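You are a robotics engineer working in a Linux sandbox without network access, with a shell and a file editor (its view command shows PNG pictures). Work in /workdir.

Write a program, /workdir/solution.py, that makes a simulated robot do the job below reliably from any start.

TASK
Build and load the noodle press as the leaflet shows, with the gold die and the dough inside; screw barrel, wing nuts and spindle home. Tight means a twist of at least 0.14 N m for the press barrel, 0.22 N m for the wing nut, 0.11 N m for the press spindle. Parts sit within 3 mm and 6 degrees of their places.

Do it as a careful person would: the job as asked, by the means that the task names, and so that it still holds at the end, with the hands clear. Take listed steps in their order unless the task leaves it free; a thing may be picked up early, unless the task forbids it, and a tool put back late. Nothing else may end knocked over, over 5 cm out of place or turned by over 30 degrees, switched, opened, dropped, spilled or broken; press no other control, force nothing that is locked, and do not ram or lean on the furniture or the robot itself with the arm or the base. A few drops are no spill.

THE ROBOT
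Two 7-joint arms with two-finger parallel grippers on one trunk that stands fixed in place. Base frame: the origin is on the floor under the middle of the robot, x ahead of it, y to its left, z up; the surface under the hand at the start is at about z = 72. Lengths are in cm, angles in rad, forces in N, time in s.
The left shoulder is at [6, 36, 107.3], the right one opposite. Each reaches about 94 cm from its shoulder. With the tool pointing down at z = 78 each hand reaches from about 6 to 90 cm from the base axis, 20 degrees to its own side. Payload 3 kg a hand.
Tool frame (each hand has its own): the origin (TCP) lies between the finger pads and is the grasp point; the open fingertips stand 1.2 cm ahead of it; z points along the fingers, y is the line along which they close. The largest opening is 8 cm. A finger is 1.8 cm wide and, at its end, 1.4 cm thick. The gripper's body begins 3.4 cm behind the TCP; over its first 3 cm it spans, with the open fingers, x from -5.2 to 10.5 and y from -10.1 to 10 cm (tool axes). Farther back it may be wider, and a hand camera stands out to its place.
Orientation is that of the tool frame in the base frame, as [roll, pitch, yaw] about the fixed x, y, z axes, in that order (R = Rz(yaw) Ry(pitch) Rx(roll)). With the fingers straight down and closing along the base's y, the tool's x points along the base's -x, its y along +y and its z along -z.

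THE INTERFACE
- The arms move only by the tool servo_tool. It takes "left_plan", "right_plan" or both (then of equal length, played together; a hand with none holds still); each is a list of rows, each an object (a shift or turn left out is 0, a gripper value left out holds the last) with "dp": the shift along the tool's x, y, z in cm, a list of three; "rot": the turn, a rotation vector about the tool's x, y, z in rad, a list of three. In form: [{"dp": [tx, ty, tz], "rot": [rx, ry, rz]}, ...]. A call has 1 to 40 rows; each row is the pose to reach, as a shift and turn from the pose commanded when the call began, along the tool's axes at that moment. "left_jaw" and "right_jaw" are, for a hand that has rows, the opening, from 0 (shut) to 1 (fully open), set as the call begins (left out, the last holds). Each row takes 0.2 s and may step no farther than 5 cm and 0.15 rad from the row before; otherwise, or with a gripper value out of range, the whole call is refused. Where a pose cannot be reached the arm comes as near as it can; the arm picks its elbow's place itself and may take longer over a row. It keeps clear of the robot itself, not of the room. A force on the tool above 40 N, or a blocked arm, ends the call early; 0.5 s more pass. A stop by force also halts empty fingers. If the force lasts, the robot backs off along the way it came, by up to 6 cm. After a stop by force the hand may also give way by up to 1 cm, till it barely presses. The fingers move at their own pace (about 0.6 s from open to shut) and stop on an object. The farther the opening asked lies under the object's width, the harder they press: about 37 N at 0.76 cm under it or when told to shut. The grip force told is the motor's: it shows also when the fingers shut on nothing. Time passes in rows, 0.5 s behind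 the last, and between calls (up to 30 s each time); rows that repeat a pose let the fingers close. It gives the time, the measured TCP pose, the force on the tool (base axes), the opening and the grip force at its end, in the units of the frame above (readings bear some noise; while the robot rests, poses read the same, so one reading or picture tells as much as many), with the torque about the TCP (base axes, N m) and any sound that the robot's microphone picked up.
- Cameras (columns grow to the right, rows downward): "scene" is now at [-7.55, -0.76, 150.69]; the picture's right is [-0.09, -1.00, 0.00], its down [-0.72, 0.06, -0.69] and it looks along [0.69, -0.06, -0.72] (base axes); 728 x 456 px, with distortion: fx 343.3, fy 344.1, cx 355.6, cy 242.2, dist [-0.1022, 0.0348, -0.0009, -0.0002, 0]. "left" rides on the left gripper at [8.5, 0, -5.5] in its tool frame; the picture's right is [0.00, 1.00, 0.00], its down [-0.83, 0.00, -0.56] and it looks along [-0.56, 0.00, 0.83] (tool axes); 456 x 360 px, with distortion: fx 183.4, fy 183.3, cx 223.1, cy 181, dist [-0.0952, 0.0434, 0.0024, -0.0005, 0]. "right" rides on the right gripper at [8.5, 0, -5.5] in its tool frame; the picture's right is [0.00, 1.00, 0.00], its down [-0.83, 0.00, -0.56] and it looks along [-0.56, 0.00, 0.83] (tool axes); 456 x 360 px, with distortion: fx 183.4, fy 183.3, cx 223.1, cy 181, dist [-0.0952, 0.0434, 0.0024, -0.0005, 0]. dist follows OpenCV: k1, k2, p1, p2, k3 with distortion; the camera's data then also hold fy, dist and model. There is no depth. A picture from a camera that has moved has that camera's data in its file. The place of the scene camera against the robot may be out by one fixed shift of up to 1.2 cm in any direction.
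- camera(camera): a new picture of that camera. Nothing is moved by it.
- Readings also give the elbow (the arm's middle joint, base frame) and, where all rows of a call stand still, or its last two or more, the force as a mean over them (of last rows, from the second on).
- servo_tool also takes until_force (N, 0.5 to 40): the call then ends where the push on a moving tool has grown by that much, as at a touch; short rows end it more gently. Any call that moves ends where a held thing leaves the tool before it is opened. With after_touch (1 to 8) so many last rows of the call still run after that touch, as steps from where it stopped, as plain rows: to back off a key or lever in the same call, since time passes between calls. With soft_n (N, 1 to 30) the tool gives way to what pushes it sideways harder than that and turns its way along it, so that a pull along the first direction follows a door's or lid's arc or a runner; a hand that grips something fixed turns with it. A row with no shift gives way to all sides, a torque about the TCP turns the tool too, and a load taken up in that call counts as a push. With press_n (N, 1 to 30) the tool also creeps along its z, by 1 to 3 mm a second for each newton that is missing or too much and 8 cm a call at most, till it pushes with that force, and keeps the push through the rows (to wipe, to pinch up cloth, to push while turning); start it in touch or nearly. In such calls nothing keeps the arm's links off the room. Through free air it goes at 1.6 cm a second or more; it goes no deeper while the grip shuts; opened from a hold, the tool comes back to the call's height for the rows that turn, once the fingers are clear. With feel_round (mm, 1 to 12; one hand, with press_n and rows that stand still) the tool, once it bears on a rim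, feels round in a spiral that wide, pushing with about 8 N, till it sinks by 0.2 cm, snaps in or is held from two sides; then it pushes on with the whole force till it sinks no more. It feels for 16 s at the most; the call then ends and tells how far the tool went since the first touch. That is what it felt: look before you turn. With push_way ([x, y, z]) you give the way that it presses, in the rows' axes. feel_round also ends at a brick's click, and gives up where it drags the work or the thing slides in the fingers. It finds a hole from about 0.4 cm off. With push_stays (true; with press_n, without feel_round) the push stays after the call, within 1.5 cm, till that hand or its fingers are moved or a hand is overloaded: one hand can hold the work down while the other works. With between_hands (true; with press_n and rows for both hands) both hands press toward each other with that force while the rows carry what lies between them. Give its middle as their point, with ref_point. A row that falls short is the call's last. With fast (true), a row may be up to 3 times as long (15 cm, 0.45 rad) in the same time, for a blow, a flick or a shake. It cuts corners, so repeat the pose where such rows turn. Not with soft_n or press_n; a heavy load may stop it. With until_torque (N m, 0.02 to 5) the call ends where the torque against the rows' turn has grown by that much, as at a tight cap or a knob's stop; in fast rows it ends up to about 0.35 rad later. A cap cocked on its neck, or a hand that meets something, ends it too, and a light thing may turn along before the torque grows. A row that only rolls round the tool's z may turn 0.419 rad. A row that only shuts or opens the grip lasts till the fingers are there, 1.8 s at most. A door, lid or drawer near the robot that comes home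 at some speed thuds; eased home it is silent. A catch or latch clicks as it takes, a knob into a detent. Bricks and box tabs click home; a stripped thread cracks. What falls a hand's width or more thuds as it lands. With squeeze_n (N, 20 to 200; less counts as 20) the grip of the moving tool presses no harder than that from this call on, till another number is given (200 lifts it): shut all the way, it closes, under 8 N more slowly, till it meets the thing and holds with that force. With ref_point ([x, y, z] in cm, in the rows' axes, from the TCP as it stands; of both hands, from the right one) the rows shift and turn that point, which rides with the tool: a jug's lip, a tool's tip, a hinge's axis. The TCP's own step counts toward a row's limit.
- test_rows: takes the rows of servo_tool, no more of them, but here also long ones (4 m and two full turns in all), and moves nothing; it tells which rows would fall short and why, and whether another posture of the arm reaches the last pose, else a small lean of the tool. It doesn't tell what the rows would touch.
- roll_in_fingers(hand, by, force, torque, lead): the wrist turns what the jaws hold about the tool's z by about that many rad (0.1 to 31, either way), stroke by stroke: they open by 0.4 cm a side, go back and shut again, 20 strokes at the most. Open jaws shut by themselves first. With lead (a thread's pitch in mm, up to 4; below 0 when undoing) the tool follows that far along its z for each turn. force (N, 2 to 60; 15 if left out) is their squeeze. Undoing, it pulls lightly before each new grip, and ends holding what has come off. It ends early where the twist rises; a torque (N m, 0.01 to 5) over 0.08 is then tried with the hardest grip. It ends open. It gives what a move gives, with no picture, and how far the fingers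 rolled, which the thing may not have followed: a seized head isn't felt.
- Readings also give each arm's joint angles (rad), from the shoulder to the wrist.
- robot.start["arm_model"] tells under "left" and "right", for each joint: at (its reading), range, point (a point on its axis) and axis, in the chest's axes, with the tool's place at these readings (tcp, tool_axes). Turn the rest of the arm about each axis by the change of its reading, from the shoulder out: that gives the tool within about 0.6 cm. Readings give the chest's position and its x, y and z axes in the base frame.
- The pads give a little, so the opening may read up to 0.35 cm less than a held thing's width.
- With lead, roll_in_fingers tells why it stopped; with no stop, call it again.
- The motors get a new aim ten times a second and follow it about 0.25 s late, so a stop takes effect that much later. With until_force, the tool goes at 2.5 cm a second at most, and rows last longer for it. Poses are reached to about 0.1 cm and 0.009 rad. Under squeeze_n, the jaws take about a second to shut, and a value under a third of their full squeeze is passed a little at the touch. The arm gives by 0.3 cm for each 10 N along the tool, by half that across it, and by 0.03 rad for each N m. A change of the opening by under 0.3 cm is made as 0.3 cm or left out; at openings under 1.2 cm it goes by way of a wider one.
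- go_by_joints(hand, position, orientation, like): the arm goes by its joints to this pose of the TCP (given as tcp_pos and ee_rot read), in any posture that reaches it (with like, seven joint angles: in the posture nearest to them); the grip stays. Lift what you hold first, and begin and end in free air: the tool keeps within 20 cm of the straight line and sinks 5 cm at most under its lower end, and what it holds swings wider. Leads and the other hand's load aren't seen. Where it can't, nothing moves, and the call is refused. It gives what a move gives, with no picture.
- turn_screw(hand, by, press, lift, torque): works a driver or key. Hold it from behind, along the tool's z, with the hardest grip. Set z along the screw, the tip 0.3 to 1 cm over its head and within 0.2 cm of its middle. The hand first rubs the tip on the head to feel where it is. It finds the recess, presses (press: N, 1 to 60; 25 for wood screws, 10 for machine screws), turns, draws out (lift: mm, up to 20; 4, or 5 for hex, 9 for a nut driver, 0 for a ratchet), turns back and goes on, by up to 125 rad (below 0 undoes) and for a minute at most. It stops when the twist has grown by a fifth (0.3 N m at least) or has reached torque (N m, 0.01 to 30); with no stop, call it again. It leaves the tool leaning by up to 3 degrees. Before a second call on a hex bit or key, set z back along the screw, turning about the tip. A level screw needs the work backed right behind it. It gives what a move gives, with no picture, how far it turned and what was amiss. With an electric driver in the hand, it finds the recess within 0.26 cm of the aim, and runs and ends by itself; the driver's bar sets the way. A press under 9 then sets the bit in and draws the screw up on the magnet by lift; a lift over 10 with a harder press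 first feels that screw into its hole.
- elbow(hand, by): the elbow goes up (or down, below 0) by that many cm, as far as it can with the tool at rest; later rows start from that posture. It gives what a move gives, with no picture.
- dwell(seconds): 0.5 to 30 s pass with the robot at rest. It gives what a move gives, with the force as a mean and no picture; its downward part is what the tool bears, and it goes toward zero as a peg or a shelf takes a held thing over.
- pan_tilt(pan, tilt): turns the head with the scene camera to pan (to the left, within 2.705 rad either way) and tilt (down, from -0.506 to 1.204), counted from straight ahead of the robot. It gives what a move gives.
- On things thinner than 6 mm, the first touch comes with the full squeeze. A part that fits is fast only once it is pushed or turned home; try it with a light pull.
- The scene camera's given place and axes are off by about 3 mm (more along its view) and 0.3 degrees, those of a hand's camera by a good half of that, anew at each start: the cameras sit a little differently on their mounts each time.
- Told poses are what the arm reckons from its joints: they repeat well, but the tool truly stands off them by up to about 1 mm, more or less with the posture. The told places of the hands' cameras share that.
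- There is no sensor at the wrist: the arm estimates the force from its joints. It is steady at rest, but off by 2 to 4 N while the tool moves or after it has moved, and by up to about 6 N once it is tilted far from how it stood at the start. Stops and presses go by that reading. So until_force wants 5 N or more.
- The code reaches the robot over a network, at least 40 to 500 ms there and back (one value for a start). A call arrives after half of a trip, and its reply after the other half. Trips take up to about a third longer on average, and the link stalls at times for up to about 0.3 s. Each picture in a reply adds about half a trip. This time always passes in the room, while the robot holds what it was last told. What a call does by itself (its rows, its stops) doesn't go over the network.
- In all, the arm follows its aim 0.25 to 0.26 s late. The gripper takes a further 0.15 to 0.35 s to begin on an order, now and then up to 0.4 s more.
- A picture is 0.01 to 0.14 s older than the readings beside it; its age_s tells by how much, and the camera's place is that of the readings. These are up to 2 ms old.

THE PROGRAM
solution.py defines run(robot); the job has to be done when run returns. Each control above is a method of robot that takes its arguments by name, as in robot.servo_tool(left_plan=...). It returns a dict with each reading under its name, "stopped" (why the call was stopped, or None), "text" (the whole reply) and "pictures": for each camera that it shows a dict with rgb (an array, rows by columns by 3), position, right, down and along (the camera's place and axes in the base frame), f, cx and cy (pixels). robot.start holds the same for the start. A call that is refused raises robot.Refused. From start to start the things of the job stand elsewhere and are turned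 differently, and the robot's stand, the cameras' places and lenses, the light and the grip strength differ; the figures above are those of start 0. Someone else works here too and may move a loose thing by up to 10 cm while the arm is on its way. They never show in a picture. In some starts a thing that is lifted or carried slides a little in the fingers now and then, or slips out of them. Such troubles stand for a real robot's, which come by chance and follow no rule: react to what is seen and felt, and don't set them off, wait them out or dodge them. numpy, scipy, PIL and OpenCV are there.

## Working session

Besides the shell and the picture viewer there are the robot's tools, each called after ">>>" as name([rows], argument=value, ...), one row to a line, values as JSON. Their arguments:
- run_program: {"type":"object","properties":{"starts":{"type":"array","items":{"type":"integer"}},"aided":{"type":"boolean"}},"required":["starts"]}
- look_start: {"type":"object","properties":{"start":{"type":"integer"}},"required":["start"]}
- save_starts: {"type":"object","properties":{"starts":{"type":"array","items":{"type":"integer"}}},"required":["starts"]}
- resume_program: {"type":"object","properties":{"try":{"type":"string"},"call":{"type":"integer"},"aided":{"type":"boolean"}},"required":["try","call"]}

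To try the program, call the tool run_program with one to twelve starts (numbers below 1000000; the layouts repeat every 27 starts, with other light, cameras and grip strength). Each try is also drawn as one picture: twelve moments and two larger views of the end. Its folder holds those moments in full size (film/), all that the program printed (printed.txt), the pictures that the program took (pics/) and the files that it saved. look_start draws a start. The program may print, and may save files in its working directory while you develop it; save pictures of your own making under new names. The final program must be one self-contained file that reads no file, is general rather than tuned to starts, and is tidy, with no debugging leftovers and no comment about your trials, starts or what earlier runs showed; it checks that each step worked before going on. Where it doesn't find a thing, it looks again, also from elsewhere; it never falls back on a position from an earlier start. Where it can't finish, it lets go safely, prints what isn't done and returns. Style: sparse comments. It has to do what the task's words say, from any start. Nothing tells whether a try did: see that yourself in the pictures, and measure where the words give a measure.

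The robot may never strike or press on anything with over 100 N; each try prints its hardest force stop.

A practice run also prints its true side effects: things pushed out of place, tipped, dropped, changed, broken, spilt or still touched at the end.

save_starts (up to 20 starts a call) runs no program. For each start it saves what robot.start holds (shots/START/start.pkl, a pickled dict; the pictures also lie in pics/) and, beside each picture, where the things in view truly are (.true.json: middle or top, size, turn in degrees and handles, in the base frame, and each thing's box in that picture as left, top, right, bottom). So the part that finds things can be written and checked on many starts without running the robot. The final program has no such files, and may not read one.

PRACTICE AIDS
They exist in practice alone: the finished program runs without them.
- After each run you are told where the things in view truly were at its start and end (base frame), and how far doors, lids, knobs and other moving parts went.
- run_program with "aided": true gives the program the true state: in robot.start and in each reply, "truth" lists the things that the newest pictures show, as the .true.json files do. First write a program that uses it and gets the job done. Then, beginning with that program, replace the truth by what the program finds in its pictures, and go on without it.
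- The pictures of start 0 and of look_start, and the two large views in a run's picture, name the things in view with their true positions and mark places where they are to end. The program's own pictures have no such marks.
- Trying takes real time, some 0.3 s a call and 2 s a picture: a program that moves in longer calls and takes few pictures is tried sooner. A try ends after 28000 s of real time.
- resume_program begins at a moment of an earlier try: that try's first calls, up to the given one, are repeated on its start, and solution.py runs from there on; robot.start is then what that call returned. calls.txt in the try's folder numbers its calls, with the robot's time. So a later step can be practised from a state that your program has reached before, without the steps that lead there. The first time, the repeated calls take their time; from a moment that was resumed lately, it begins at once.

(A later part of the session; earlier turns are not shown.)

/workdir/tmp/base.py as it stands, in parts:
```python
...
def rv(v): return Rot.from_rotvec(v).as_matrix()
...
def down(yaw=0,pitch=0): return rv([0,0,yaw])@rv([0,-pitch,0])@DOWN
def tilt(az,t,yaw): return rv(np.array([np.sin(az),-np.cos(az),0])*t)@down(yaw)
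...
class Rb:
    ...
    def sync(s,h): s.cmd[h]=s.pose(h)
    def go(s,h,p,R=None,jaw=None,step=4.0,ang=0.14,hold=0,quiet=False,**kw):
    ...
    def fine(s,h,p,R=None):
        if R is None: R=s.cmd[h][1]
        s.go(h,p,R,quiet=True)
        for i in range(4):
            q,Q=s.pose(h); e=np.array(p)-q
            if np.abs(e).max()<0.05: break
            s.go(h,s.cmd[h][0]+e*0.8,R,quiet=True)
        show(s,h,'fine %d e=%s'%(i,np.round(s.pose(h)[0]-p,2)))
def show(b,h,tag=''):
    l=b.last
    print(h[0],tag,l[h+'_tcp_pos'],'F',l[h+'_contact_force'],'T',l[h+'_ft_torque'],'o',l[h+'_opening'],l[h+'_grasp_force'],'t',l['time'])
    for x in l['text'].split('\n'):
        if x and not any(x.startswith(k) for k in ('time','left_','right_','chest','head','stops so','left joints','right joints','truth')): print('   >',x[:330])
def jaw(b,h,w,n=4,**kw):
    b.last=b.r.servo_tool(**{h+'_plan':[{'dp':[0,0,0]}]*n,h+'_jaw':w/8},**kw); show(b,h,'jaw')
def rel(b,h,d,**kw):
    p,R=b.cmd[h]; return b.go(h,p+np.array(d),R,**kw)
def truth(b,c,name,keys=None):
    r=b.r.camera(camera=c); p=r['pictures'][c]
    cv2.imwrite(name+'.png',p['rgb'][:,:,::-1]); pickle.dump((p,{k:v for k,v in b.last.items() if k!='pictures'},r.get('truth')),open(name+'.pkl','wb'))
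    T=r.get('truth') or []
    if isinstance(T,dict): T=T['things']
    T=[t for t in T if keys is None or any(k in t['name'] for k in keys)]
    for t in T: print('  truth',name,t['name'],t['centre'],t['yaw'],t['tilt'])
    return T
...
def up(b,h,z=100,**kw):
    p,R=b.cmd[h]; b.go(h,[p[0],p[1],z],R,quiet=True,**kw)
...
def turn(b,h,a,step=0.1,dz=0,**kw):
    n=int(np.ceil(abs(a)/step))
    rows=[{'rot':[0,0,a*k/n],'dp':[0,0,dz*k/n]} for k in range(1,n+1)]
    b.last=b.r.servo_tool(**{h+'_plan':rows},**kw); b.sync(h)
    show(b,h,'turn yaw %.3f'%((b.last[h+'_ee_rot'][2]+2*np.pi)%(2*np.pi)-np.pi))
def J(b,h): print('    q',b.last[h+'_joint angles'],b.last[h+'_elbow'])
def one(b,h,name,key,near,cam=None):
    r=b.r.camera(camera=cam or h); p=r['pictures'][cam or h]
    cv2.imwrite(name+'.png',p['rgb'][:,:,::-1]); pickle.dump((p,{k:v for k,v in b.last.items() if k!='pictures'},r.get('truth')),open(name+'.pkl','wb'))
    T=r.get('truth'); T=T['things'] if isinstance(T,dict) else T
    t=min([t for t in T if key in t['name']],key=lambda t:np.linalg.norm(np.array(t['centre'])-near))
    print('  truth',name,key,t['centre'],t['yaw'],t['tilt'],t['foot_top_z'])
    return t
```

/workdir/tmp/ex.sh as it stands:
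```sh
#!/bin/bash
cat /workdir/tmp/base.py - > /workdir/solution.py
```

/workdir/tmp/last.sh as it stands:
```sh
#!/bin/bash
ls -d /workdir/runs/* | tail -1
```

```bash
cd /workdir; d=$(tmp/last.sh); grep -v 'r jaw' $d/printed.txt; tail -1 $d/calls.txt
```

```text
r fine 1 e=[ 0.05 -0.01 -0.04] [77.85, -14.91, 93.16] F [-0.7, -1.7, -0.5] T [0.11, 0.04, -0.19] o 3.74 24.7 t 589.9
r go e=[0.08 0.03 0.83] [0. 0. 0.] [77.84, -14.89, 92.77] F [-0.5, -1.5, 0.3] T [0.28, 0.16, -0.12] o 3.74 24.9 t 592.9
   > stopped in row 12 (right hand): the force on the tool changed by as much as was asked; the commanded pose now lies on the row's line, as far along as the tool got
r feel [77.58, -14.86, 92.02] F [-0.5, -1.3, 1.9] T [0.18, -0.18, -0.2] o 3.76 25.1 t 597.6
   > the right tool went since the first touch: [-0.27, 0.02, -0.75]
   > stopped in row 3 (right hand): it sank and bears again, or is held from two sides; the commanded pose is now the measured one
  truth a wing [77.6, -15.0, 91.2] 99.0 0 [90.2, 92.3]
  truth a press stand [77.6, -8.0, 81.7] -90.0 0
r go e=[ 0.03 -0.02  0.03] [ 0.    -0.001  0.   ] [77.61, -14.88, 93.35] F [-0.9, 0.6, -2.2] T [-0.12, -0.12, -0.29] o 3.74 24.8 t 599.6
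r fine 0 e=[-0.02 -0.04 -0.01] [77.33, -14.69, 93.19] F [0.1, -0.8, -2.4] T [0.03, 0.05, -0.19] o 3.74 24.5 t 600.4
r go e=[-0.03 -0.05  0.77] [ 0.    -0.001  0.   ] [77.32, -14.7, 92.77] F [-0.1, -1.0, -0.8] T [0.09, -0.1, -0.07] o 3.74 25.2 t 603.3
   > stopped in row 11 (right hand): the force on the tool changed by as much as was asked; the commanded pose now lies on the row's line, as far along as the tool got
r feel [77.55, -14.89, 91.98] F [-0.7, 0.1, 0.6] T [-0.16, 0.01, -0.04] o 3.74 25.1 t 610.1
   > the right tool went since the first touch: [0.23, -0.2, -0.76]
   > stopped in row 3 (right hand): it sank and bears again, or is held from two sides; the commanded pose is now the measured one
  truth a wing [77.6, -15.0, 91.2] 99.0 0 [90.2, 92.3]
  truth a press stand [77.6, -8.0, 81.7] -90.0 0
r go e=[ 0.01 -0.02  0.03] [0.002 0.    0.   ] [77.56, -14.91, 93.31] F [-1.6, 0.1, -0.3] T [-0.03, -0.18, -0.13] o 3.74 24.7 t 612.3
r fine 2 e=[-0.02 -0.04  0.03] [77.53, -15.29, 93.23] F [-0.2, 0.5, 0.2] T [-0.07, 0.02, -0.22] o 3.74 25.0 t 614.7
r go e=[ 0.04 -0.01  0.68] [0.002 0.    0.   ] [77.57, -15.28, 92.71] F [0.1, -1.1, -0.5] T [0.09, 0.12, -0.17] o 3.74 24.9 t 618.0
   > stopped in row 13 (right hand): the force on the tool changed by as much as was asked; the commanded pose now lies on the row's line, as far along as the tool got
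r feel [77.6, -14.89, 91.96] F [-0.8, -1.2, -1.5] T [0.24, 0.04, -0.25] o 3.74 24.9 t 623.5
   > the right tool went since the first touch: [0.0, 0.39, -0.75]
   > stopped in row 3 (right hand): it sank and bears again, or is held from two sides; the commanded pose is now the measured one
  truth a wing [77.6, -15.0, 91.2] 99.0 0 [90.2, 92.3]
  truth a press stand [77.6, -8.0, 81.7] -90.0 0
r turn yaw 0.163 [77.54, -14.93, 91.87] F [-3.6, -2.3, 0.3] T [0.08, -0.04, -0.04] o 3.76 25.2 t 628.2
  truth a wing [77.6, -15.0, 91.2] -80.0 0 [90.1, 92.2]
r turn yaw 0.149 [77.51, -14.94, 91.82] F [-7.6, -1.6, 0.7] T [-0.02, -0.01, -0.1] o 3.76 25.3 t 637.1
  truth a wing [77.7, -15.0, 91.1] 99.0 0 [90.0, 92.2]
r turn yaw 0.161 [77.64, -14.94, 91.79] F [-6.6, -5.6, 0.2] T [-0.05, -0.21, 0.05] o 3.76 24.7 t 646.5
  truth a wing [77.9, -15.0, 91.1] -82.0 1 [90.0, 92.1]
r turn yaw 0.168 [77.52, -14.91, 91.6] F [-6.9, -7.7, 0.9] T [0.02, -0.11, -0.17] o 3.74 24.5 t 656.1
  truth a wing [77.7, -15.0, 91.0] 99.0 0 [89.9, 92.0]
r turn yaw 0.148 [77.65, -14.89, 91.6] F [-8.4, -4.7, 1.6] T [0.04, -0.12, -0.27] o 3.74 25.3 t 666.5
  truth a wing [77.9, -15.0, 90.9] -81.0 0 [89.9, 92.0]
r turn yaw 0.165 [77.66, -14.87, 91.42] F [-5.9, -5.4, 0.2] T [-0.2, 0.05, 0.05] o 3.72 25.0 t 676.7
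  truth a wing [77.8, -14.9, 90.8] 99.0 0 [89.8, 91.9]
r turn yaw 0.157 [77.74, -14.87, 91.34] F [2.8, -3.7, -1.0] T [0.27, 0.12, -0.06] o 3.72 25.1 t 686.3
  truth a wing [77.8, -14.9, 90.8] -82.0 0 [89.7, 91.8]
r turn yaw 0.156 [77.73, -14.83, 91.32] F [4.9, -0.9, -2.3] T [-0.05, -0.12, -0.14] o 3.72 25.0 t 696.2
  truth a wing [77.7, -14.9, 90.7] 98.0 0 [89.7, 91.8]
r turn yaw 0.158 [77.58, -14.83, 91.29] F [6.0, -1.7, -0.5] T [0.31, 0.02, -0.25] o 3.72 25.1 t 705.5
  truth a wing [77.4, -14.9, 90.7] -82.0 1 [89.7, 91.8]
r turn yaw 0.157 [77.59, -14.86, 91.33] F [7.7, 1.6, -2.6] T [0.3, 0.11, -0.26] o 3.76 24.8 t 714.8
  truth a wing [77.4, -15.0, 90.7] 97.0 1 [89.6, 91.7]
r turn yaw 0.161 [77.64, -14.89, 91.22] F [4.5, 0.0, -0.7] T [0.46, -0.31, -0.17] o 3.74 24.8 t 725.3
  truth a wing [77.6, -15.0, 90.5] -83.0 0 [89.5, 91.6]
r turn yaw 0.157 [77.6, -14.91, 91.18] F [7.5, 1.0, 0.0] T [-0.01, 0.06, -0.18] o 3.74 25.3 t 735.3
  truth a wing [77.5, -15.0, 90.5] 96.0 0 [89.4, 91.6]
r turn yaw 0.159 [77.52, -15.09, 91.06] F [0.9, -5.1, -1.7] T [0.14, 0.06, -0.04] o 1.56 24.8 t 745.9
  truth a wing [77.6, -15.2, 90.4] 20.0 0 [89.4, 91.5]
r turn yaw 2.922 [77.63, -15.11, 91.02] F [-0.1, -0.9, -1.7] T [0.09, 0.26, -0.06] o 1.52 25.1 t 753.3
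   > stopped in row 3 (right hand): the torque grew by the amount asked; the commanded pose is now the measured one
  truth a wing [77.6, -15.2, 90.4] 13.0 0 [89.4, 91.5]
r turn yaw 2.905 [77.63, -15.12, 91.02] F [1.3, -2.1, -1.8] T [0.25, 0.3, -0.07] o 1.54 24.6 t 754.3
r turn yaw 2.882 [77.63, -15.12, 91.02] F [0.7, -1.2, 0.1] T [0.12, 0.15, -0.13] o 1.54 25.2 t 755.1
r turn yaw 2.863 [77.62, -15.12, 91.02] F [-0.5, -1.7, -1.3] T [0.1, 0.28, -0.14] o 1.56 24.8 t 755.9
r turn yaw 2.841 [77.61, -15.12, 91.02] F [-1.2, -1.8, -1.0] T [0.31, -0.02, -0.01] o 1.56 24.9 t 756.7
r turn yaw 2.822 [77.6, -15.11, 91.02] F [1.6, -1.5, -1.3] T [0.16, 0.27, -0.03] o 1.58 25.1 t 757.5
r turn yaw 2.805 [77.6, -15.11, 91.02] F [-4.3, -1.9, 1.0] T [0.09, 0.11, 0.1] o 1.6 25.0 t 758.4
r turn yaw 2.784 [77.59, -15.1, 91.02] F [-4.5, -1.2, -0.6] T [0.05, -0.07, 0.08] o 1.6 24.9 t 759.2
r turn yaw 2.769 [77.58, -15.1, 91.02] F [-5.2, -2.0, -0.5] T [0.11, -0.13, 0.23] o 1.6 25.0 t 760.0
  truth a wing [77.6, -15.2, 90.4] 12.0 0 [89.4, 91.5]
478 760.1 s camera
```

```bash
cd /workdir; tmp/ex.sh <<'E'
import time
def run(robot):
    b=Rb(robot); h='right'; S=np.array([77.6,-15,92]); t0=time.time(); print('wall',time.strftime('%X'))
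    b.fine(h,[77.55,-14.89,93.2])
    rel(b,h,[0,0,-1.2],step=0.15,until_force=6)
    b.last=robot.servo_tool(right_plan=[{'dp':[0,0,0]}]*3,press_n=8,feel_round=5); b.sync(h); show(b,h,'feel')
    print('wall',time.time()-t0)
    for k,by in enumerate([3.14,6.28,31,31]):
        b.last=robot.roll_in_fingers(hand=h,by=by,force=15,torque=0.35,lead=1.25); b.sync(h); show(b,h,'roll'); print(b.last[h+'_ee_rot']); J(b,h)
        print('wall',time.time()-t0)
        t=one(b,h,'a%d'%k,'wing',S)
        print('wall',time.time()-t0)
    print('wall',time.strftime('%X'))
E
```

```text
(no output)
```

>>> resume_program(try="022_start43", call=369, aided=true)

```text
start 43: the program ran to its end; ended at 780 s after 14 calls; force stops 0; side effects: noodle dough broken; noodle nut2 is still touched; picture: runs/025_start43/film.png
truly, at the start (base frame, cm): press bridge middle [82.0, 13.5, 74.6], turned -90.0 degrees; round-hole die middle [64.0, 9.0, 73.1], turned -90.0 degrees; noodle cup middle [64.8, -37.9, 74.4], turned -3.0 degrees; noodle dough roll middle [67.9, -16.2, 74.2], turned 104.0 degrees; piston middle [74.8, -32.7, 74.1], turned -163.0 degrees; press yoke middle [73.0, 13.5, 74.4], turned -90.0 degrees; press barrel middle [80.1, -39.4, 75.5], turned -177.0 degrees; wing nut middle [69.3, 7.1, 73.4], turned -88.0 degrees; wing nut middle [69.3, -23.4, 73.4], turned 53.0 degrees; press spindle middle [88.8, -43.4, 73.9], turned 33.0 degrees; ribbon die middle [64.0, 17.0, 73.1], turned -90.0 degrees; noodle press kit board middle [73.0, -8.0, 73.7], turned -90.0 degrees; press stand middle [77.5, -8.0, 81.7], turned -90.0 degrees
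truly, at the end (base frame, cm): press bridge middle [77.6, -8.0, 80.0], turned -91.0 degrees; noodle cup middle [77.7, -8.1, 75.4], turned -3.0 degrees; piston middle [77.7, -7.9, 85.9], turned -73.0 degrees; press yoke middle [77.7, -8.0, 88.8], turned -90.0 degrees; press barrel middle [77.6, -8.0, 83.1], turned -178.0 degrees; wing nut middle [69.3, 7.3, 73.4], turned -88.0 degrees; wing nut middle [77.6, -15.0, 90.4], turned 34.0 degrees; press spindle middle [88.8, -43.4, 73.9], turned 33.0 degrees; press stand middle [77.6, -8.0, 81.7], turned -90.0 degrees; noodle press kit board middle [73.0, -8.0, 73.7], turned -90.0 degrees; ribbon die middle [64.0, 17.0, 73.1], turned -90.0 degrees; noodle press leaflet middle [105.9, -5.2, 85.3], turned -82.0 degrees
wall 17:56:53
r fine 3 e=[ 0.04 -0.01  0.  ] [77.59, -14.9, 93.2] F [-0.2, -1.1, -1.4] T [0.15, 0.11, -0.25] o 3.74 25.0 t 591.5
r go e=[0.04 0.03 0.1 ] [-0.002 -0.     0.   ] [77.57, -14.86, 92.08] F [0.8, -0.9, 0.4] T [0.18, -0.16, -0.06] o 3.74 25.8 t 594.2
   > stopped in row 9 (right hand): the force on the tool changed by as much as was asked; the commanded pose now lies on the row's line, as far along as the tool got
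r feel [77.57, -14.86, 92.06] F [0.2, -1.6, -1.0] T [0.02, -0.25, -0.26] o 3.76 25.0 t 600.0
   > the right tool went since the first touch: [-0.01, 0.0, -0.01]
   > stopped in row 3 (right hand): it sank and bears again, or is held from two sides; the commanded pose is now the measured one
wall 22.729830741882324
r roll [77.44, -14.87, 92.04] F [-0.9, 0.1, -1.2] T [-0.22, 0.04, -0.09] o 5.76 0.1 t 608.2
   > fingers rolled: 3.142
   > strokes: 2
[-3.138, 0.009, -2.988]
    q [0.316, 0.771, -0.038, 1.309, 0.026, 1.052, 0.122] [32.7, -27.61, 124.21]
wall 40.36898851394653
  truth a0 wing [77.6, -15.0, 91.2] -81.0 0 [90.1, 92.2]
wall 41.509790658950806
r roll [77.45, -14.92, 91.84] F [-1.4, -1.1, -1.5] T [0.12, -0.12, -0.07] o 5.76 0.1 t 638.9
   > fingers rolled: 6.283
   > strokes: 4
[-3.135, 0.009, -2.99]
    q [0.284, 0.777, 0.005, 1.304, -0.014, 1.054, 0.143] [32.91, -28.1, 124.0]
wall 99.9479296207428
  truth a1 wing [77.6, -15.0, 91.0] -81.0 0 [90.0, 92.1]
wall 101.92368221282959
r roll [77.53, -14.81, 91.41] F [0.5, -1.2, -0.4] T [0.01, 0.05, -0.3] o 5.76 0.0 t 706.6
   > fingers rolled: 17.453
   > strokes: 7
[3.131, 0.003, 1.525]
    q [0.468, 0.801, -0.255, 1.3, 0.201, 1.056, 1.806] [32.19, -25.1, 123.49]
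wall 222.57013964653015
  truth a2 wing [77.6, -15.0, 90.7] -2.0 0 [89.6, 91.7]
wall 224.99072885513306
r roll [77.54, -14.9, 90.8] F [-0.2, -1.2, 0.1] T [0.05, 0.04, 0.04] o 1.56 25.2 t 780.2
   > fingers rolled: 12.636
   > strokes: 6
   > stopped: the grip shut on nothing
[-3.131, -0.005, -2.006]
    q [0.134, 0.808, 0.218, 1.299, -0.194, 1.052, -0.754] [33.92, -30.4, 123.31]
wall 366.0667290687561
  truth a3 wing [77.6, -15.0, 90.4] 34.0 0 [89.4, 91.5]
wall 369.167001247406
wall 18:03:02
```

```bash
cd /workdir; d=$(tmp/last.sh); grep -v 'r jaw' $d/printed.txt; tail -1 $d/calls.txt
```

```text
wall 17:56:53
r fine 3 e=[ 0.04 -0.01  0.  ] [77.59, -14.9, 93.2] F [-0.2, -1.1, -1.4] T [0.15, 0.11, -0.25] o 3.74 25.0 t 591.5
r go e=[0.04 0.03 0.1 ] [-0.002 -0.     0.   ] [77.57, -14.86, 92.08] F [0.8, -0.9, 0.4] T [0.18, -0.16, -0.06] o 3.74 25.8 t 594.2
   > stopped in row 9 (right hand): the force on the tool changed by as much as was asked; the commanded pose now lies on the row's line, as far along as the tool got
r feel [77.57, -14.86, 92.06] F [0.2, -1.6, -1.0] T [0.02, -0.25, -0.26] o 3.76 25.0 t 600.0
   > the right tool went since the first touch: [-0.01, 0.0, -0.01]
   > stopped in row 3 (right hand): it sank and bears again, or is held from two sides; the commanded pose is now the measured one
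wall 22.729830741882324
r roll [77.44, -14.87, 92.04] F [-0.9, 0.1, -1.2] T [-0.22, 0.04, -0.09] o 5.76 0.1 t 608.2
   > fingers rolled: 3.142
   > strokes: 2
[-3.138, 0.009, -2.988]
    q [0.316, 0.771, -0.038, 1.309, 0.026, 1.052, 0.122] [32.7, -27.61, 124.21]
wall 40.36898851394653
  truth a0 wing [77.6, -15.0, 91.2] -81.0 0 [90.1, 92.2]
wall 41.509790658950806
r roll [77.45, -14.92, 91.84] F [-1.4, -1.1, -1.5] T [0.12, -0.12, -0.07] o 5.76 0.1 t 638.9
   > fingers rolled: 6.283
   > strokes: 4
[-3.135, 0.009, -2.99]
    q [0.284, 0.777, 0.005, 1.304, -0.014, 1.054, 0.143] [32.91, -28.1, 124.0]
wall 99.9479296207428
  truth a1 wing [77.6, -15.0, 91.0] -81.0 0 [90.0, 92.1]
wall 101.92368221282959
r roll [77.53, -14.81, 91.41] F [0.5, -1.2, -0.4] T [0.01, 0.05, -0.3] o 5.76 0.0 t 706.6
   > fingers rolled: 17.453
   > strokes: 7
[3.131, 0.003, 1.525]
    q [0.468, 0.801, -0.255, 1.3, 0.201, 1.056, 1.806] [32.19, -25.1, 123.49]
wall 222.57013964653015
  truth a2 wing [77.6, -15.0, 90.7] -2.0 0 [89.6, 91.7]
wall 224.99072885513306
r roll [77.54, -14.9, 90.8] F [-0.2, -1.2, 0.1] T [0.05, 0.04, 0.04] o 1.56 25.2 t 780.2
   > fingers rolled: 12.636
   > strokes: 6
   > stopped: the grip shut on nothing
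[-3.131, -0.005, -2.006]
    q [0.134, 0.808, 0.218, 1.299, -0.194, 1.052, -0.754] [33.92, -30.4, 123.31]
wall 366.0667290687561
  truth a3 wing [77.6, -15.0, 90.4] 34.0 0 [89.4, 91.5]
wall 369.167001247406
wall 18:03:02
383 780.3 s camera
```

```bash
cd /workdir; cat > solution.py <<'E'
import time
def run(robot):
    t0=time.time(); print('wall',time.strftime('%X'))
    robot.dwell(seconds=10); print('dwell',time.time()-t0); t0=time.time()
    for k in range(3):
        r=robot.servo_tool(left_plan=[{'dp':[0,0,-0.2*i]} for i in list(range(1,9))+list(range(7,-1,-1))])
    print('move',time.time()-t0,r['time']); t0=time.time()
    for c in ('left','right','scene'): robot.camera(camera=c); print(c,time.time()-t0); t0=time.time()
    robot.test_rows(left_plan=[{'dp':[0,0,-3]}]); print('test',time.time()-t0)
    print('wall',time.strftime('%X'))
E
```

```text
(no output)
```

>>> run_program(starts=[0,1,2,3,4,5,6,7], aided=true)

```text
start 0: the program ran to its end; ended at 23 s after 8 calls; force stops 0; side effects: none; picture: runs/026_start0/film.png
truly, at the start (base frame, cm): press bridge middle [82.0, 23.5, 74.6], turned -90.0 degrees; round-hole die middle [87.2, 12.5, 73.1], turned -177.0 degrees; noodle cup middle [61.1, 2.1, 74.4], turned -32.0 degrees; noodle dough roll middle [86.0, -14.4, 74.2], turned -19.0 degrees; piston middle [75.1, -12.4, 74.1], turned 2.0 degrees; press yoke middle [73.0, 23.5, 74.4], turned -90.0 degrees; press barrel middle [66.0, -30.7, 75.4], turned 126.0 degrees; wing nut middle [64.9, 14.4, 73.4], turned -23.0 degrees; wing nut middle [56.5, 16.1, 72.8], turned 147.0 degrees; press spindle middle [88.5, -29.5, 73.9], turned 52.0 degrees; ribbon die middle [64.0, 27.0, 73.1], turned -90.0 degrees; press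 stand middle [77.5, 2.0, 81.7], turned -90.0 degrees; noodle press kit board middle [73.0, 2.0, 73.7], turned -90.0 degrees
truly, at the end (base frame, cm): press bridge middle [82.0, 23.5, 74.6], turned -90.0 degrees; round-hole die middle [87.2, 12.5, 73.1], turned -177.0 degrees; noodle cup middle [61.1, 2.1, 74.4], turned -32.0 degrees; noodle dough roll middle [86.0, -14.4, 74.2], turned -19.0 degrees; piston middle [75.1, -12.4, 74.1], turned 2.0 degrees; press yoke middle [73.0, 23.5, 74.4], turned -90.0 degrees; press barrel middle [66.0, -30.7, 75.4], turned 126.0 degrees; wing nut middle [64.9, 14.4, 73.4], turned -23.0 degrees; wing nut middle [56.5, 16.1, 72.8], turned 147.0 degrees; press spindle middle [88.5, -29.5, 73.9], turned 52.0 degrees; ribbon die middle [64.0, 27.0, 73.1], turned -90.0 degrees; press stand middle [77.5, 2.0, 81.7], turned -90.0 degrees; noodle press kit board middle [73.0, 2.0, 73.7], turned -90.0 degrees
wall 18:05:55
dwell 7.132173538208008
move 12.196271657943726 22.0
left 0.974092960357666
right 0.806464672088623
scene 1.4148552417755127
test 0.263592004776001
wall 18:06:18

start 1: the program ran to its end; ended at 22 s after 8 calls; force stops 0; side effects: none; picture: runs/026_start1/film.png
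truly, at the start (base frame, cm): press bridge middle [82.0, 18.5, 74.6], turned -90.0 degrees; round-hole die middle [66.6, 6.4, 73.1], turned 66.0 degrees; noodle cup middle [59.2, -29.9, 74.4], turned 147.0 degrees; noodle dough roll middle [56.1, -14.4, 73.6], turned -68.0 degrees; piston middle [58.8, -8.0, 74.1], turned -18.0 degrees; press yoke middle [64.4, 17.5, 73.8], turned -130.0 degrees; press barrel middle [86.7, -35.8, 75.3], turned 136.0 degrees; wing nut middle [88.9, 6.3, 72.8], turned -2.0 degrees; wing nut middle [68.1, -7.5, 73.4], turned -172.0 degrees; press spindle middle [72.4, -33.4, 74.5], turned 154.0 degrees; ribbon die middle [63.2, 22.8, 73.1], turned -92.0 degrees; press stand middle [77.5, -3.0, 81.7], turned -90.0 degrees; noodle press kit board middle [73.0, -3.0, 73.7], turned -90.0 degrees
truly, at the end (base frame, cm): press bridge middle [82.0, 18.5, 74.6], turned -90.0 degrees; round-hole die middle [66.6, 6.4, 73.1], turned 66.0 degrees; noodle cup middle [59.2, -29.9, 74.4], turned 147.0 degrees; noodle dough roll middle [56.1, -14.4, 73.6], turned -68.0 degrees; piston middle [58.8, -8.0, 74.1], turned -18.0 degrees; press yoke middle [64.4, 17.5, 73.8], turned -130.0 degrees; press barrel middle [86.7, -35.8, 75.3], turned 136.0 degrees; wing nut middle [88.9, 6.3, 72.8], turned -2.0 degrees; wing nut middle [68.1, -7.5, 73.4], turned -172.0 degrees; press spindle middle [72.4, -33.4, 74.5], turned 154.0 degrees; ribbon die middle [63.2, 22.8, 73.1], turned -92.0 degrees; press stand middle [77.5, -3.0, 81.7], turned -90.0 degrees; noodle press kit board middle [73.0, -3.0, 73.7], turned -90.0 degrees
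wall 18:06:33
dwell 8.074157476425171
move 12.85316276550293 21.8
left 0.9610757827758789
right 0.7190487384796143
scene 1.37778639793396
test 0.220078706741333
wall 18:06:57

start 2: the program ran to its end; ended at 22 s after 8 calls; force stops 0; side effects: none; picture: runs/026_start2/film.png
truly, at the start (base frame, cm): press bridge middle [64.5, 14.8, 74.4], turned -97.0 degrees; round-hole die middle [64.0, 14.0, 73.1], turned -90.0 degrees; noodle cup middle [85.4, -34.6, 74.4], turned 100.0 degrees; noodle dough roll middle [56.6, -29.9, 73.9], turned -96.0 degrees; piston middle [57.1, -16.5, 73.9], turned 149.0 degrees; press yoke middle [80.0, 17.7, 74.4], turned -92.0 degrees; press barrel middle [74.5, -31.8, 75.5], turned -108.0 degrees; wing nut middle [63.3, -1.1, 73.4], turned -176.0 degrees; wing nut middle [86.9, -9.3, 73.4], turned -165.0 degrees; press spindle middle [91.2, -16.2, 73.4], turned -34.0 degrees; ribbon die middle [64.0, 22.0, 73.1], turned -90.0 degrees; noodle press kit board middle [73.0, -3.0, 73.7], turned -90.0 degrees; press stand middle [77.5, -3.0, 81.7], turned -90.0 degrees
truly, at the end (base frame, cm): press bridge middle [64.5, 14.8, 74.4], turned -97.0 degrees; round-hole die middle [64.0, 14.0, 73.1], turned -90.0 degrees; noodle cup middle [85.4, -34.6, 74.4], turned 100.0 degrees; noodle dough roll middle [56.6, -29.9, 73.9], turned -96.0 degrees; piston middle [57.1, -16.5, 73.9], turned 149.0 degrees; press yoke middle [80.0, 17.7, 74.4], turned -92.0 degrees; press barrel middle [74.5, -31.8, 75.5], turned -108.0 degrees; wing nut middle [63.3, -1.1, 73.4], turned -176.0 degrees; wing nut middle [86.9, -9.3, 73.4], turned -165.0 degrees; press spindle middle [91.2, -16.2, 73.4], turned -34.0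 degrees; ribbon die middle [64.0, 22.0, 73.1], turned -90.0 degrees; noodle press kit board middle [73.0, -3.0, 73.7], turned -90.0 degrees; press stand middle [77.5, -3.0, 81.7], turned -90.0 degrees
wall 18:05:56
dwell 9.854662656784058
move 14.597893476486206 21.9
left 1.098146677017212
right 0.7096288204193115
scene 1.6459698677062988
test 0.260181188583374
wall 18:06:24

start 3: the program ran to its end; ended at 26 s after 8 calls; force stops 0; side effects: none; picture: runs/026_start3/film.png
truly, at the start (base frame, cm): press bridge middle [82.0, 18.5, 74.6], turned -90.0 degrees; round-hole die middle [64.6, 16.5, 73.1], turned -89.0 degrees; noodle cup middle [68.5, -26.1, 74.4], turned -170.0 degrees; noodle dough roll middle [85.4, -38.6, 73.6], turned 91.0 degrees; piston middle [61.0, -35.9, 73.9], turned 118.0 degrees; press yoke middle [67.1, 14.5, 73.7], turned 35.0 degrees; press barrel middle [56.3, -27.2, 75.3], turned -116.0 degrees; wing nut middle [62.3, -4.4, 73.4], turned 21.0 degrees; wing nut middle [68.0, -11.3, 73.4], turned 108.0 degrees; press spindle middle [61.4, -12.0, 74.5], turned -150.0 degrees; ribbon die middle [64.0, 22.0, 73.1], turned -90.0 degrees
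truly, at the end (base frame, cm): press bridge middle [82.0, 18.5, 74.6], turned -90.0 degrees; round-hole die middle [64.6, 16.5, 73.1], turned -89.0 degrees; noodle cup middle [68.5, -26.1, 74.4], turned -170.0 degrees; noodle dough roll middle [85.4, -38.6, 73.6], turned 91.0 degrees; piston middle [61.0, -35.9, 73.9], turned 118.0 degrees; press yoke middle [67.1, 14.5, 73.7], turned 35.0 degrees; press barrel middle [56.3, -27.2, 75.3], turned -116.0 degrees; wing nut middle [62.3, -4.4, 73.4], turned 21.0 degrees; wing nut middle [68.0, -11.3, 73.4], turned 108.0 degrees; press spindle middle [61.4, -12.0, 74.5], turned -150.0 degrees; ribbon die middle [64.0, 22.0, 73.1], turned -90.0 degrees
wall 18:05:58
dwell 7.600561618804932
move 12.131436586380005 23.2
left 1.5103538036346436
right 1.3492481708526611
scene 2.5443739891052246
test 0.6830935478210449
wall 18:06:24

start 4: the program ran to its end; ended at 22 s after 8 calls; force stops 0; side effects: none; picture: runs/026_start4/film.png
truly, at the start (base frame, cm): press bridge middle [82.0, 13.5, 74.6], turned -90.0 degrees; round-hole die middle [62.4, 0.1, 73.1], turned 101.0 degrees; noodle cup middle [70.8, -41.3, 74.2], turned -74.0 degrees; noodle dough roll middle [73.1, -31.5, 74.2], turned 106.0 degrees; piston middle [56.9, -26.1, 73.8], turned 178.0 degrees; press yoke middle [65.8, 5.4, 73.2], turned -87.0 degrees; press barrel middle [89.0, -11.6, 75.4], turned 101.0 degrees; wing nut middle [87.3, -4.2, 73.4], turned 174.0 degrees; wing nut middle [59.9, -16.1, 73.4], turned -155.0 degrees; press spindle middle [61.8, -8.7, 74.5], turned -58.0 degrees; ribbon die middle [64.0, 17.0, 73.1], turned -90.0 degrees; noodle press kit board middle [73.0, -8.0, 73.7], turned -90.0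 degrees; press stand middle [77.5, -8.0, 81.7], turned -90.0 degrees
truly, at the end (base frame, cm): press bridge middle [82.0, 13.5, 74.6], turned -90.0 degrees; round-hole die middle [62.4, 0.1, 73.1], turned 101.0 degrees; noodle cup middle [70.8, -41.3, 74.2], turned -74.0 degrees; noodle dough roll middle [73.1, -31.5, 74.2], turned 106.0 degrees; piston middle [56.9, -26.1, 73.8], turned 178.0 degrees; press yoke middle [65.8, 5.4, 73.2], turned -87.0 degrees; press barrel middle [89.0, -11.6, 75.4], turned 101.0 degrees; wing nut middle [87.3, -4.2, 73.4], turned 174.0 degrees; wing nut middle [59.9, -16.1, 73.4], turned -155.0 degrees; press spindle middle [61.8, -8.7, 74.5], turned -58.0 degrees; ribbon die middle [64.0, 17.0, 73.1], turned -90.0 degrees; noodle press kit board middle [73.0, -8.0, 73.7], turned -90.0 degrees; press stand middle [77.5, -8.0, 81.7], turned -90.0 degrees
wall 18:06:28
dwell 6.59809136390686
move 9.489858627319336 21.8
left 0.9090783596038818
right 0.7287993431091309
scene 1.1545398235321045
test 0.2626678943634033
wall 18:06:48

start 5: the program ran to its end; ended at 23 s after 8 calls; force stops 0; side effects: none; picture: runs/026_start5/film.png
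truly, at the start (base frame, cm): press bridge middle [82.0, 13.5, 74.6], turned -90.0 degrees; round-hole die middle [87.3, 13.6, 73.1], turned 145.0 degrees; noodle cup middle [88.7, -12.7, 74.3], turned 14.0 degrees; noodle dough roll middle [60.7, -10.9, 74.2], turned 42.0 degrees; piston middle [69.0, -23.5, 74.1], turned 93.0 degrees; press yoke middle [63.2, 10.2, 73.7], turned -19.0 degrees; press barrel middle [59.7, -1.4, 75.5], turned -128.0 degrees; wing nut middle [66.6, -0.2, 73.4], turned 65.0 degrees; wing nut middle [76.1, 14.7, 73.4], turned 86.0 degrees; press spindle middle [84.8, -45.1, 73.9], turned -65.0 degrees; ribbon die middle [64.0, 17.0, 73.1], turned -90.0 degrees; noodle press kit board middle [73.0, -8.0, 73.7], turned -90.0 degrees; press stand middle [77.5, -8.0, 81.7], turned -90.0 degrees
truly, at the end (base frame, cm): press bridge middle [82.0, 13.5, 74.6], turned -90.0 degrees; round-hole die middle [87.3, 13.6, 73.1], turned 145.0 degrees; noodle cup middle [88.7, -12.7, 74.3], turned 14.0 degrees; noodle dough roll middle [60.7, -10.9, 74.2], turned 42.0 degrees; piston middle [69.0, -23.5, 74.1], turned 93.0 degrees; press yoke middle [63.2, 10.2, 73.7], turned -19.0 degrees; press barrel middle [59.7, -1.4, 75.5], turned -128.0 degrees; wing nut middle [66.6, -0.2, 73.4], turned 65.0 degrees; wing nut middle [76.1, 14.7, 73.4], turned 86.0 degrees; press spindle middle [84.8, -45.1, 73.9], turned -65.0 degrees; ribbon die middle [64.0, 17.0, 73.1], turned -90.0 degrees; noodle press kit board middle [73.0, -8.0, 73.7], turned -90.0 degrees; press stand middle [77.5, -8.0, 81.7], turned -90.0 degrees
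wall 18:06:32
dwell 6.379200458526611
move 12.294183492660522 22.1
left 1.1259207725524902
right 0.7915637493133545
scene 1.3287372589111328
test 0.2577223777770996
wall 18:06:54

start 6: the program ran to its end; ended at 25 s after 8 calls; force stops 0; side effects: none; picture: runs/026_start6/film.png
truly, at the start (base frame, cm): press bridge middle [82.0, 18.5, 74.6], turned -90.0 degrees; round-hole die middle [68.6, 11.6, 73.1], turned -84.0 degrees; noodle cup middle [66.7, -18.4, 74.4], turned 114.0 degrees; noodle dough roll middle [64.6, -38.9, 73.6], turned -96.0 degrees; piston middle [74.7, -29.7, 74.1], turned -58.0 degrees; press yoke middle [64.2, 15.6, 73.8], turned -180.0 degrees; press barrel middle [75.5, -18.2, 75.5], turned -142.0 degrees; wing nut middle [64.0, 5.9, 73.4], turned 12.0 degrees; wing nut middle [59.2, -36.3, 72.8], turned -173.0 degrees; press spindle middle [85.5, -24.4, 74.5], turned -155.0 degrees; ribbon die middle [64.0, 22.0, 73.1], turned -90.0 degrees; noodle press kit board middle [73.0, -3.0, 73.7], turned -90.0 degrees; press stand middle [77.5, -3.0, 81.7], turned -90.0 degrees
truly, at the end (base frame, cm): press bridge middle [82.0, 18.5, 74.6], turned -90.0 degrees; round-hole die middle [68.6, 11.6, 73.1], turned -84.0 degrees; noodle cup middle [66.7, -18.4, 74.4], turned 114.0 degrees; noodle dough roll middle [64.6, -38.9, 73.6], turned -96.0 degrees; piston middle [74.7, -29.7, 74.1], turned -58.0 degrees; press yoke middle [64.2, 15.6, 73.8], turned -180.0 degrees; press barrel middle [75.5, -18.2, 75.5], turned -142.0 degrees; wing nut middle [64.0, 5.9, 73.4], turned 12.0 degrees; wing nut middle [59.2, -36.3, 72.8], turned -173.0 degrees; press spindle middle [85.5, -24.4, 74.5], turned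 -155.0 degrees; ribbon die middle [64.0, 22.0, 73.1], turned -90.0 degrees; noodle press kit board middle [73.0, -3.0, 73.7], turned -90.0 degrees; press stand middle [77.5, -3.0, 81.7], turned -90.0 degrees
wall 18:06:31
dwell 7.9968953132629395
move 12.282973766326904 22.8
left 1.1184039115905762
right 0.9831368923187256
scene 1.567816972732544
test 0.5020749568939209
wall 18:06:55

start 7: the program ran to its end; ended at 22 s after 8 calls; force stops 0; side effects: none; picture: runs/026_start7/film.png
truly, at the start (base frame, cm): press bridge middle [82.0, 13.5, 74.6], turned -90.0 degrees; round-hole die middle [62.7, -3.7, 73.1], turned 148.0 degrees; noodle cup middle [63.5, -40.7, 74.3], turned 12.0 degrees; noodle dough roll middle [58.5, -31.3, 74.2], turned -34.0 degrees; piston middle [56.6, -19.7, 73.8], turned -100.0 degrees; press yoke middle [65.3, 4.1, 73.2], turned 101.0 degrees; press barrel middle [84.8, -24.1, 75.5], turned 6.0 degrees; wing nut middle [89.7, -9.3, 72.8], turned -167.0 degrees; wing nut middle [56.5, 8.1, 72.8], turned 170.0 degrees; press spindle middle [75.6, -37.4, 74.5], turned 77.0 degrees; ribbon die middle [64.0, 17.0, 73.1], turned -90.0 degrees; noodle press kit board middle [73.0, -8.0, 73.7], turned -90.0 degrees; press stand middle [77.5, -8.0, 81.7], turned -90.0 degrees
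truly, at the end (base frame, cm): press bridge middle [82.0, 13.5, 74.6], turned -90.0 degrees; round-hole die middle [62.7, -3.7, 73.1], turned 148.0 degrees; noodle cup middle [63.5, -40.7, 74.3], turned 12.0 degrees; noodle dough roll middle [58.5, -31.3, 74.2], turned -34.0 degrees; piston middle [56.6, -19.7, 73.8], turned -100.0 degrees; press yoke middle [65.3, 4.1, 73.2], turned 101.0 degrees; press barrel middle [84.8, -24.1, 75.5], turned 6.0 degrees; wing nut middle [89.7, -9.3, 72.8], turned -167.0 degrees; wing nut middle [56.5, 8.1, 72.8], turned 170.0 degrees; press spindle middle [75.6, -37.4, 74.5], turned 77.0 degrees; ribbon die middle [64.0, 17.0, 73.1], turned -90.0 degrees; noodle press kit board middle [73.0, -8.0, 73.7], turned -90.0 degrees; press stand middle [77.5, -8.0, 81.7], turned -90.0 degrees
wall 18:05:57
dwell 6.856388568878174
move 11.19250750541687 21.9
left 0.9099442958831787
right 0.6634082794189453
scene 1.3224267959594727
test 0.24489188194274902
wall 18:06:18
```

```bash
cd /workdir; for d in $(ls -d runs/* | tail -8); do echo $d $(cat $d/printed.txt); done; nproc
```

```text
runs/026_start0 wall 18:05:55 dwell 7.132173538208008 move 12.196271657943726 22.0 left 0.974092960357666 right 0.806464672088623 scene 1.4148552417755127 test 0.263592004776001 wall 18:06:18
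runs/026_start1 wall 18:06:33 dwell 8.074157476425171 move 12.85316276550293 21.8 left 0.9610757827758789 right 0.7190487384796143 scene 1.37778639793396 test 0.220078706741333 wall 18:06:57
runs/026_start2 wall 18:05:56 dwell 9.854662656784058 move 14.597893476486206 21.9 left 1.098146677017212 right 0.7096288204193115 scene 1.6459698677062988 test 0.260181188583374 wall 18:06:24
runs/026_start3 wall 18:05:58 dwell 7.600561618804932 move 12.131436586380005 23.2 left 1.5103538036346436 right 1.3492481708526611 scene 2.5443739891052246 test 0.6830935478210449 wall 18:06:24
runs/026_start4 wall 18:06:28 dwell 6.59809136390686 move 9.489858627319336 21.8 left 0.9090783596038818 right 0.7287993431091309 scene 1.1545398235321045 test 0.2626678943634033 wall 18:06:48
runs/026_start5 wall 18:06:32 dwell 6.379200458526611 move 12.294183492660522 22.1 left 1.1259207725524902 right 0.7915637493133545 scene 1.3287372589111328 test 0.2577223777770996 wall 18:06:54
runs/026_start6 wall 18:06:31 dwell 7.9968953132629395 move 12.282973766326904 22.8 left 1.1184039115905762 right 0.9831368923187256 scene 1.567816972732544 test 0.5020749568939209 wall 18:06:55
runs/026_start7 wall 18:05:57 dwell 6.856388568878174 move 11.19250750541687 21.9 left 0.9099442958831787 right 0.6634082794189453 scene 1.3224267959594727 test 0.24489188194274902 wall 18:06:18
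2
```

```bash
cd /workdir; cat >> tmp/base.py <<'E'
def rows_to(b,h,poses,jaw=None,**kw):
    p0,R0=b.cmd[h]
    rows=[{'dp':(R0.T@(np.array(p)-p0)).tolist(),'rot':(np.array(w,float)).tolist()} for p,w in poses]
    a={h+'_plan':rows}
    if jaw is not None: a[h+'_jaw']=jaw/8
    b.last=b.r.servo_tool(**a,**kw); b.cmd[h]=(np.array(poses[-1][0],float),R0@rv(poses[-1][1]))
    if b.last['stopped'] or 'out of reach' in b.last['text']: b.sync(h)
def spin(b,h,c,a,dz,jaw,wait,**kw):
    n=int(np.ceil(abs(a)/0.4)); p0=b.cmd[h][0]
    rows_to(b,h,[(p0,[0,0,0])]*wait+[([c[0],c[1],p0[2]-dz*k/n],[0,0,a*k/n]) for k in range(1,n+1)],jaw,**kw)
def yawof(b,h): return (b.last[h+'_ee_rot'][2]+2*np.pi+1.7)%(2*np.pi)-1.7
E
tmp/ex.sh <<'E'
def run(robot):
    b=Rb(robot); h='right'; S=np.array([77.6,-15,92])
    b.go(h,[77.55,-14.89,93.2],quiet=True)
    rel(b,h,[0,0,-1.2],step=0.15,until_force=6)
    turn(b,h,4.6,step=0.4,dz=0.1,press_n=4)
    c=[77.6,-15.0]
    jaw(b,h,5.0,n=2); b.go(h,[77.6,-15,91.65],down(3.3-4.6),quiet=True)
    spin(b,h,c,-(np.pi+1.57),0,None,0)
    for k in range(14):
        spin(b,h,c,np.pi+(0.55 if k==0 else 0),0.06,1.9,3,until_torque=0.35); show(b,h,'fwd %d %.2f'%(k,yawof(b,h)))
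        if b.last['stopped']: break
        spin(b,h,c,-np.pi,0,4.7,3)
    one(b,h,'a0','wing',S)
    jaw(b,h,0)
    for j in range(12):
        turn(b,h,0.04)
        if j%3==2: one(b,h,'a1','wing',S)
    jaw(b,h,5); up(b,h,102)
    # spindle
    ez=np.array([0,0,1.]); c=np.array([88.8,-43.4,73.9]); y=np.radians(33); u=np.array([np.sin(y),-np.cos(y),0])
    b.go(h,[75,-40,100],down(0),jaw=6.5,quiet=True)
    g=c+2.3*u; R=tilt(-0.1,0.4,y+np.pi/2)
    b.go(h,g+[-3,0,10],R); truth(b,h,'s0',['spindle']); J(b,h)
E
```

```text
(no output)
```

>>> resume_program(try="022_start43", call=369, aided=true)

```text
start 43: the program ran to its end; ended at 656 s after 38 calls; force stops 0; side effects: noodle dough broken; picture: runs/027_start43/film.png
truly, at the start (base frame, cm): press bridge middle [82.0, 13.5, 74.6], turned -90.0 degrees; round-hole die middle [64.0, 9.0, 73.1], turned -90.0 degrees; noodle cup middle [64.8, -37.9, 74.4], turned -3.0 degrees; noodle dough roll middle [67.9, -16.2, 74.2], turned 104.0 degrees; piston middle [74.8, -32.7, 74.1], turned -163.0 degrees; press yoke middle [73.0, 13.5, 74.4], turned -90.0 degrees; press barrel middle [80.1, -39.4, 75.5], turned -177.0 degrees; wing nut middle [69.3, 7.1, 73.4], turned -88.0 degrees; wing nut middle [69.3, -23.4, 73.4], turned 53.0 degrees; press spindle middle [88.8, -43.4, 73.9], turned 33.0 degrees; ribbon die middle [64.0, 17.0, 73.1], turned -90.0 degrees; noodle press kit board middle [73.0, -8.0, 73.7], turned -90.0 degrees; press stand middle [77.5, -8.0, 81.7], turned -90.0 degrees
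truly, at the end (base frame, cm): press bridge middle [77.6, -8.0, 80.0], turned -91.0 degrees; noodle cup middle [77.7, -8.1, 75.4], turned -3.0 degrees; piston middle [77.7, -7.9, 85.9], turned -73.0 degrees; press yoke middle [77.7, -8.0, 88.8], turned -90.0 degrees; press barrel middle [77.6, -8.0, 83.1], turned -178.0 degrees; wing nut middle [69.3, 7.4, 73.4], turned -88.0 degrees; wing nut middle [77.6, -15.0, 90.9], turned 155.0 degrees; press spindle middle [88.8, -43.4, 73.9], turned 33.0 degrees; ribbon die middle [64.0, 17.0, 73.1], turned -90.0 degrees; press stand middle [77.6, -8.0, 81.7], turned -90.0 degrees; noodle press kit board middle [73.0, -8.0, 73.7], turned -90.0 degrees; noodle press leaflet middle [105.9, -5.2, 85.3], turned -82.0 degrees
.02, -0.26] o 1.64 6.3 t 606.3
r fwd 1 2.86 [77.63, -14.91, 91.31] F [-2.0, 0.3, -0.3] T [-0.03, -0.07, -0.11] o 1.96 0.4 t 613.5
r fwd 2 2.86 [77.66, -14.96, 91.26] F [-1.7, -0.7, -0.2] T [0.0, -0.12, -0.26] o 1.86 0.5 t 620.0
r fwd 3 2.86 [77.6, -14.91, 91.14] F [-1.6, 1.9, -2.3] T [0.09, -0.06, -0.26] o 1.9 0.8 t 626.4
r fwd 4 -0.40 [77.57, -14.82, 91.14] F [-1.6, -0.9, -0.6] T [0.25, -0.01, -0.32] o 1.92 0.0 t 632.4
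   > stopped in row 5 (right hand): the torque grew by the amount asked; the commanded pose is now the measured one
  truth a0 wing [77.6, -15.0, 90.9] -176.0 0 [89.8, 91.9]
r jaw [77.57, -14.89, 91.12] F [1.1, -0.2, -0.6] T [0.2, 0.12, -0.23] o 1.52 24.9 t 634.4
r turn yaw 2.702 [77.58, -14.89, 91.12] F [-0.6, -0.4, -0.1] T [0.17, 0.11, -0.17] o 1.52 24.9 t 635.2
r turn yaw 2.666 [77.58, -14.89, 91.12] F [-0.5, -0.3, 0.1] T [0.05, 0.2, -0.03] o 1.52 25.6 t 636.0
r turn yaw 2.620 [77.58, -14.9, 91.12] F [-0.7, 0.4, -2.3] T [-0.24, -0.09, -0.09] o 1.52 24.7 t 636.8
  truth a1 wing [77.6, -15.0, 90.9] 176.0 0 [89.8, 91.9]
r turn yaw 2.582 [77.58, -14.9, 91.12] F [0.1, -2.7, -1.1] T [0.35, -0.12, -0.04] o 1.52 25.2 t 637.8
r turn yaw 2.542 [77.58, -14.9, 91.11] F [-0.6, -1.3, -1.5] T [0.08, -0.18, -0.04] o 1.52 25.0 t 638.6
r turn yaw 2.502 [77.58, -14.9, 91.11] F [-0.1, -0.9, -0.8] T [0.04, 0.13, -0.18] o 1.52 25.1 t 639.4
  truth a1 wing [77.6, -15.0, 90.9] 169.0 0 [89.8, 91.9]
r turn yaw 2.465 [77.58, -14.9, 91.11] F [-1.0, -0.7, -0.4] T [0.11, 0.03, 0.02] o 1.52 25.2 t 640.4
r turn yaw 2.425 [77.58, -14.9, 91.11] F [-2.0, -0.1, -0.8] T [0.08, -0.2, 0.11] o 1.52 26.0 t 641.2
r turn yaw 2.385 [77.57, -14.9, 91.11] F [-0.5, -1.6, -0.5] T [0.24, -0.12, -0.21] o 1.52 24.8 t 642.0
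  truth a1 wing [77.6, -15.0, 90.9] 162.0 0 [89.8, 91.9]
r turn yaw 2.344 [77.57, -14.9, 91.11] F [-0.8, -1.6, -2.1] T [0.09, -0.13, -0.06] o 1.52 24.7 t 643.0
r turn yaw 2.299 [77.57, -14.9, 91.11] F [-0.2, -0.8, -0.3] T [-0.04, 0.03, -0.15] o 1.52 25.7 t 643.8
r turn yaw 2.266 [77.57, -14.9, 91.11] F [0.3, -1.4, -0.7] T [0.01, 0.06, -0.15] o 1.52 24.8 t 644.6
  truth a1 wing [77.6, -15.0, 90.9] 155.0 0 [89.8, 91.9]
r jaw [77.57, -14.9, 91.11] F [0.7, -0.2, -0.6] T [0.02, 0.2, -0.07] o 5.02 0.1 t 646.6
r go e=[-0.18 -0.03  0.04] [-0.     0.001 -0.005] [86.87, -45.36, 83.94] F [-0.5, -0.9, 0.5] T [0.02, -0.16, -0.17] o 6.52 0.1 t 655.7
  truth s0 press spindle [88.8, -43.4, 73.9] 33.0 90
    q [-0.335, 1.002, 0.29, 1.293, -0.422, 0.499, -2.032] [35.92, -43.91, 117.69]
```

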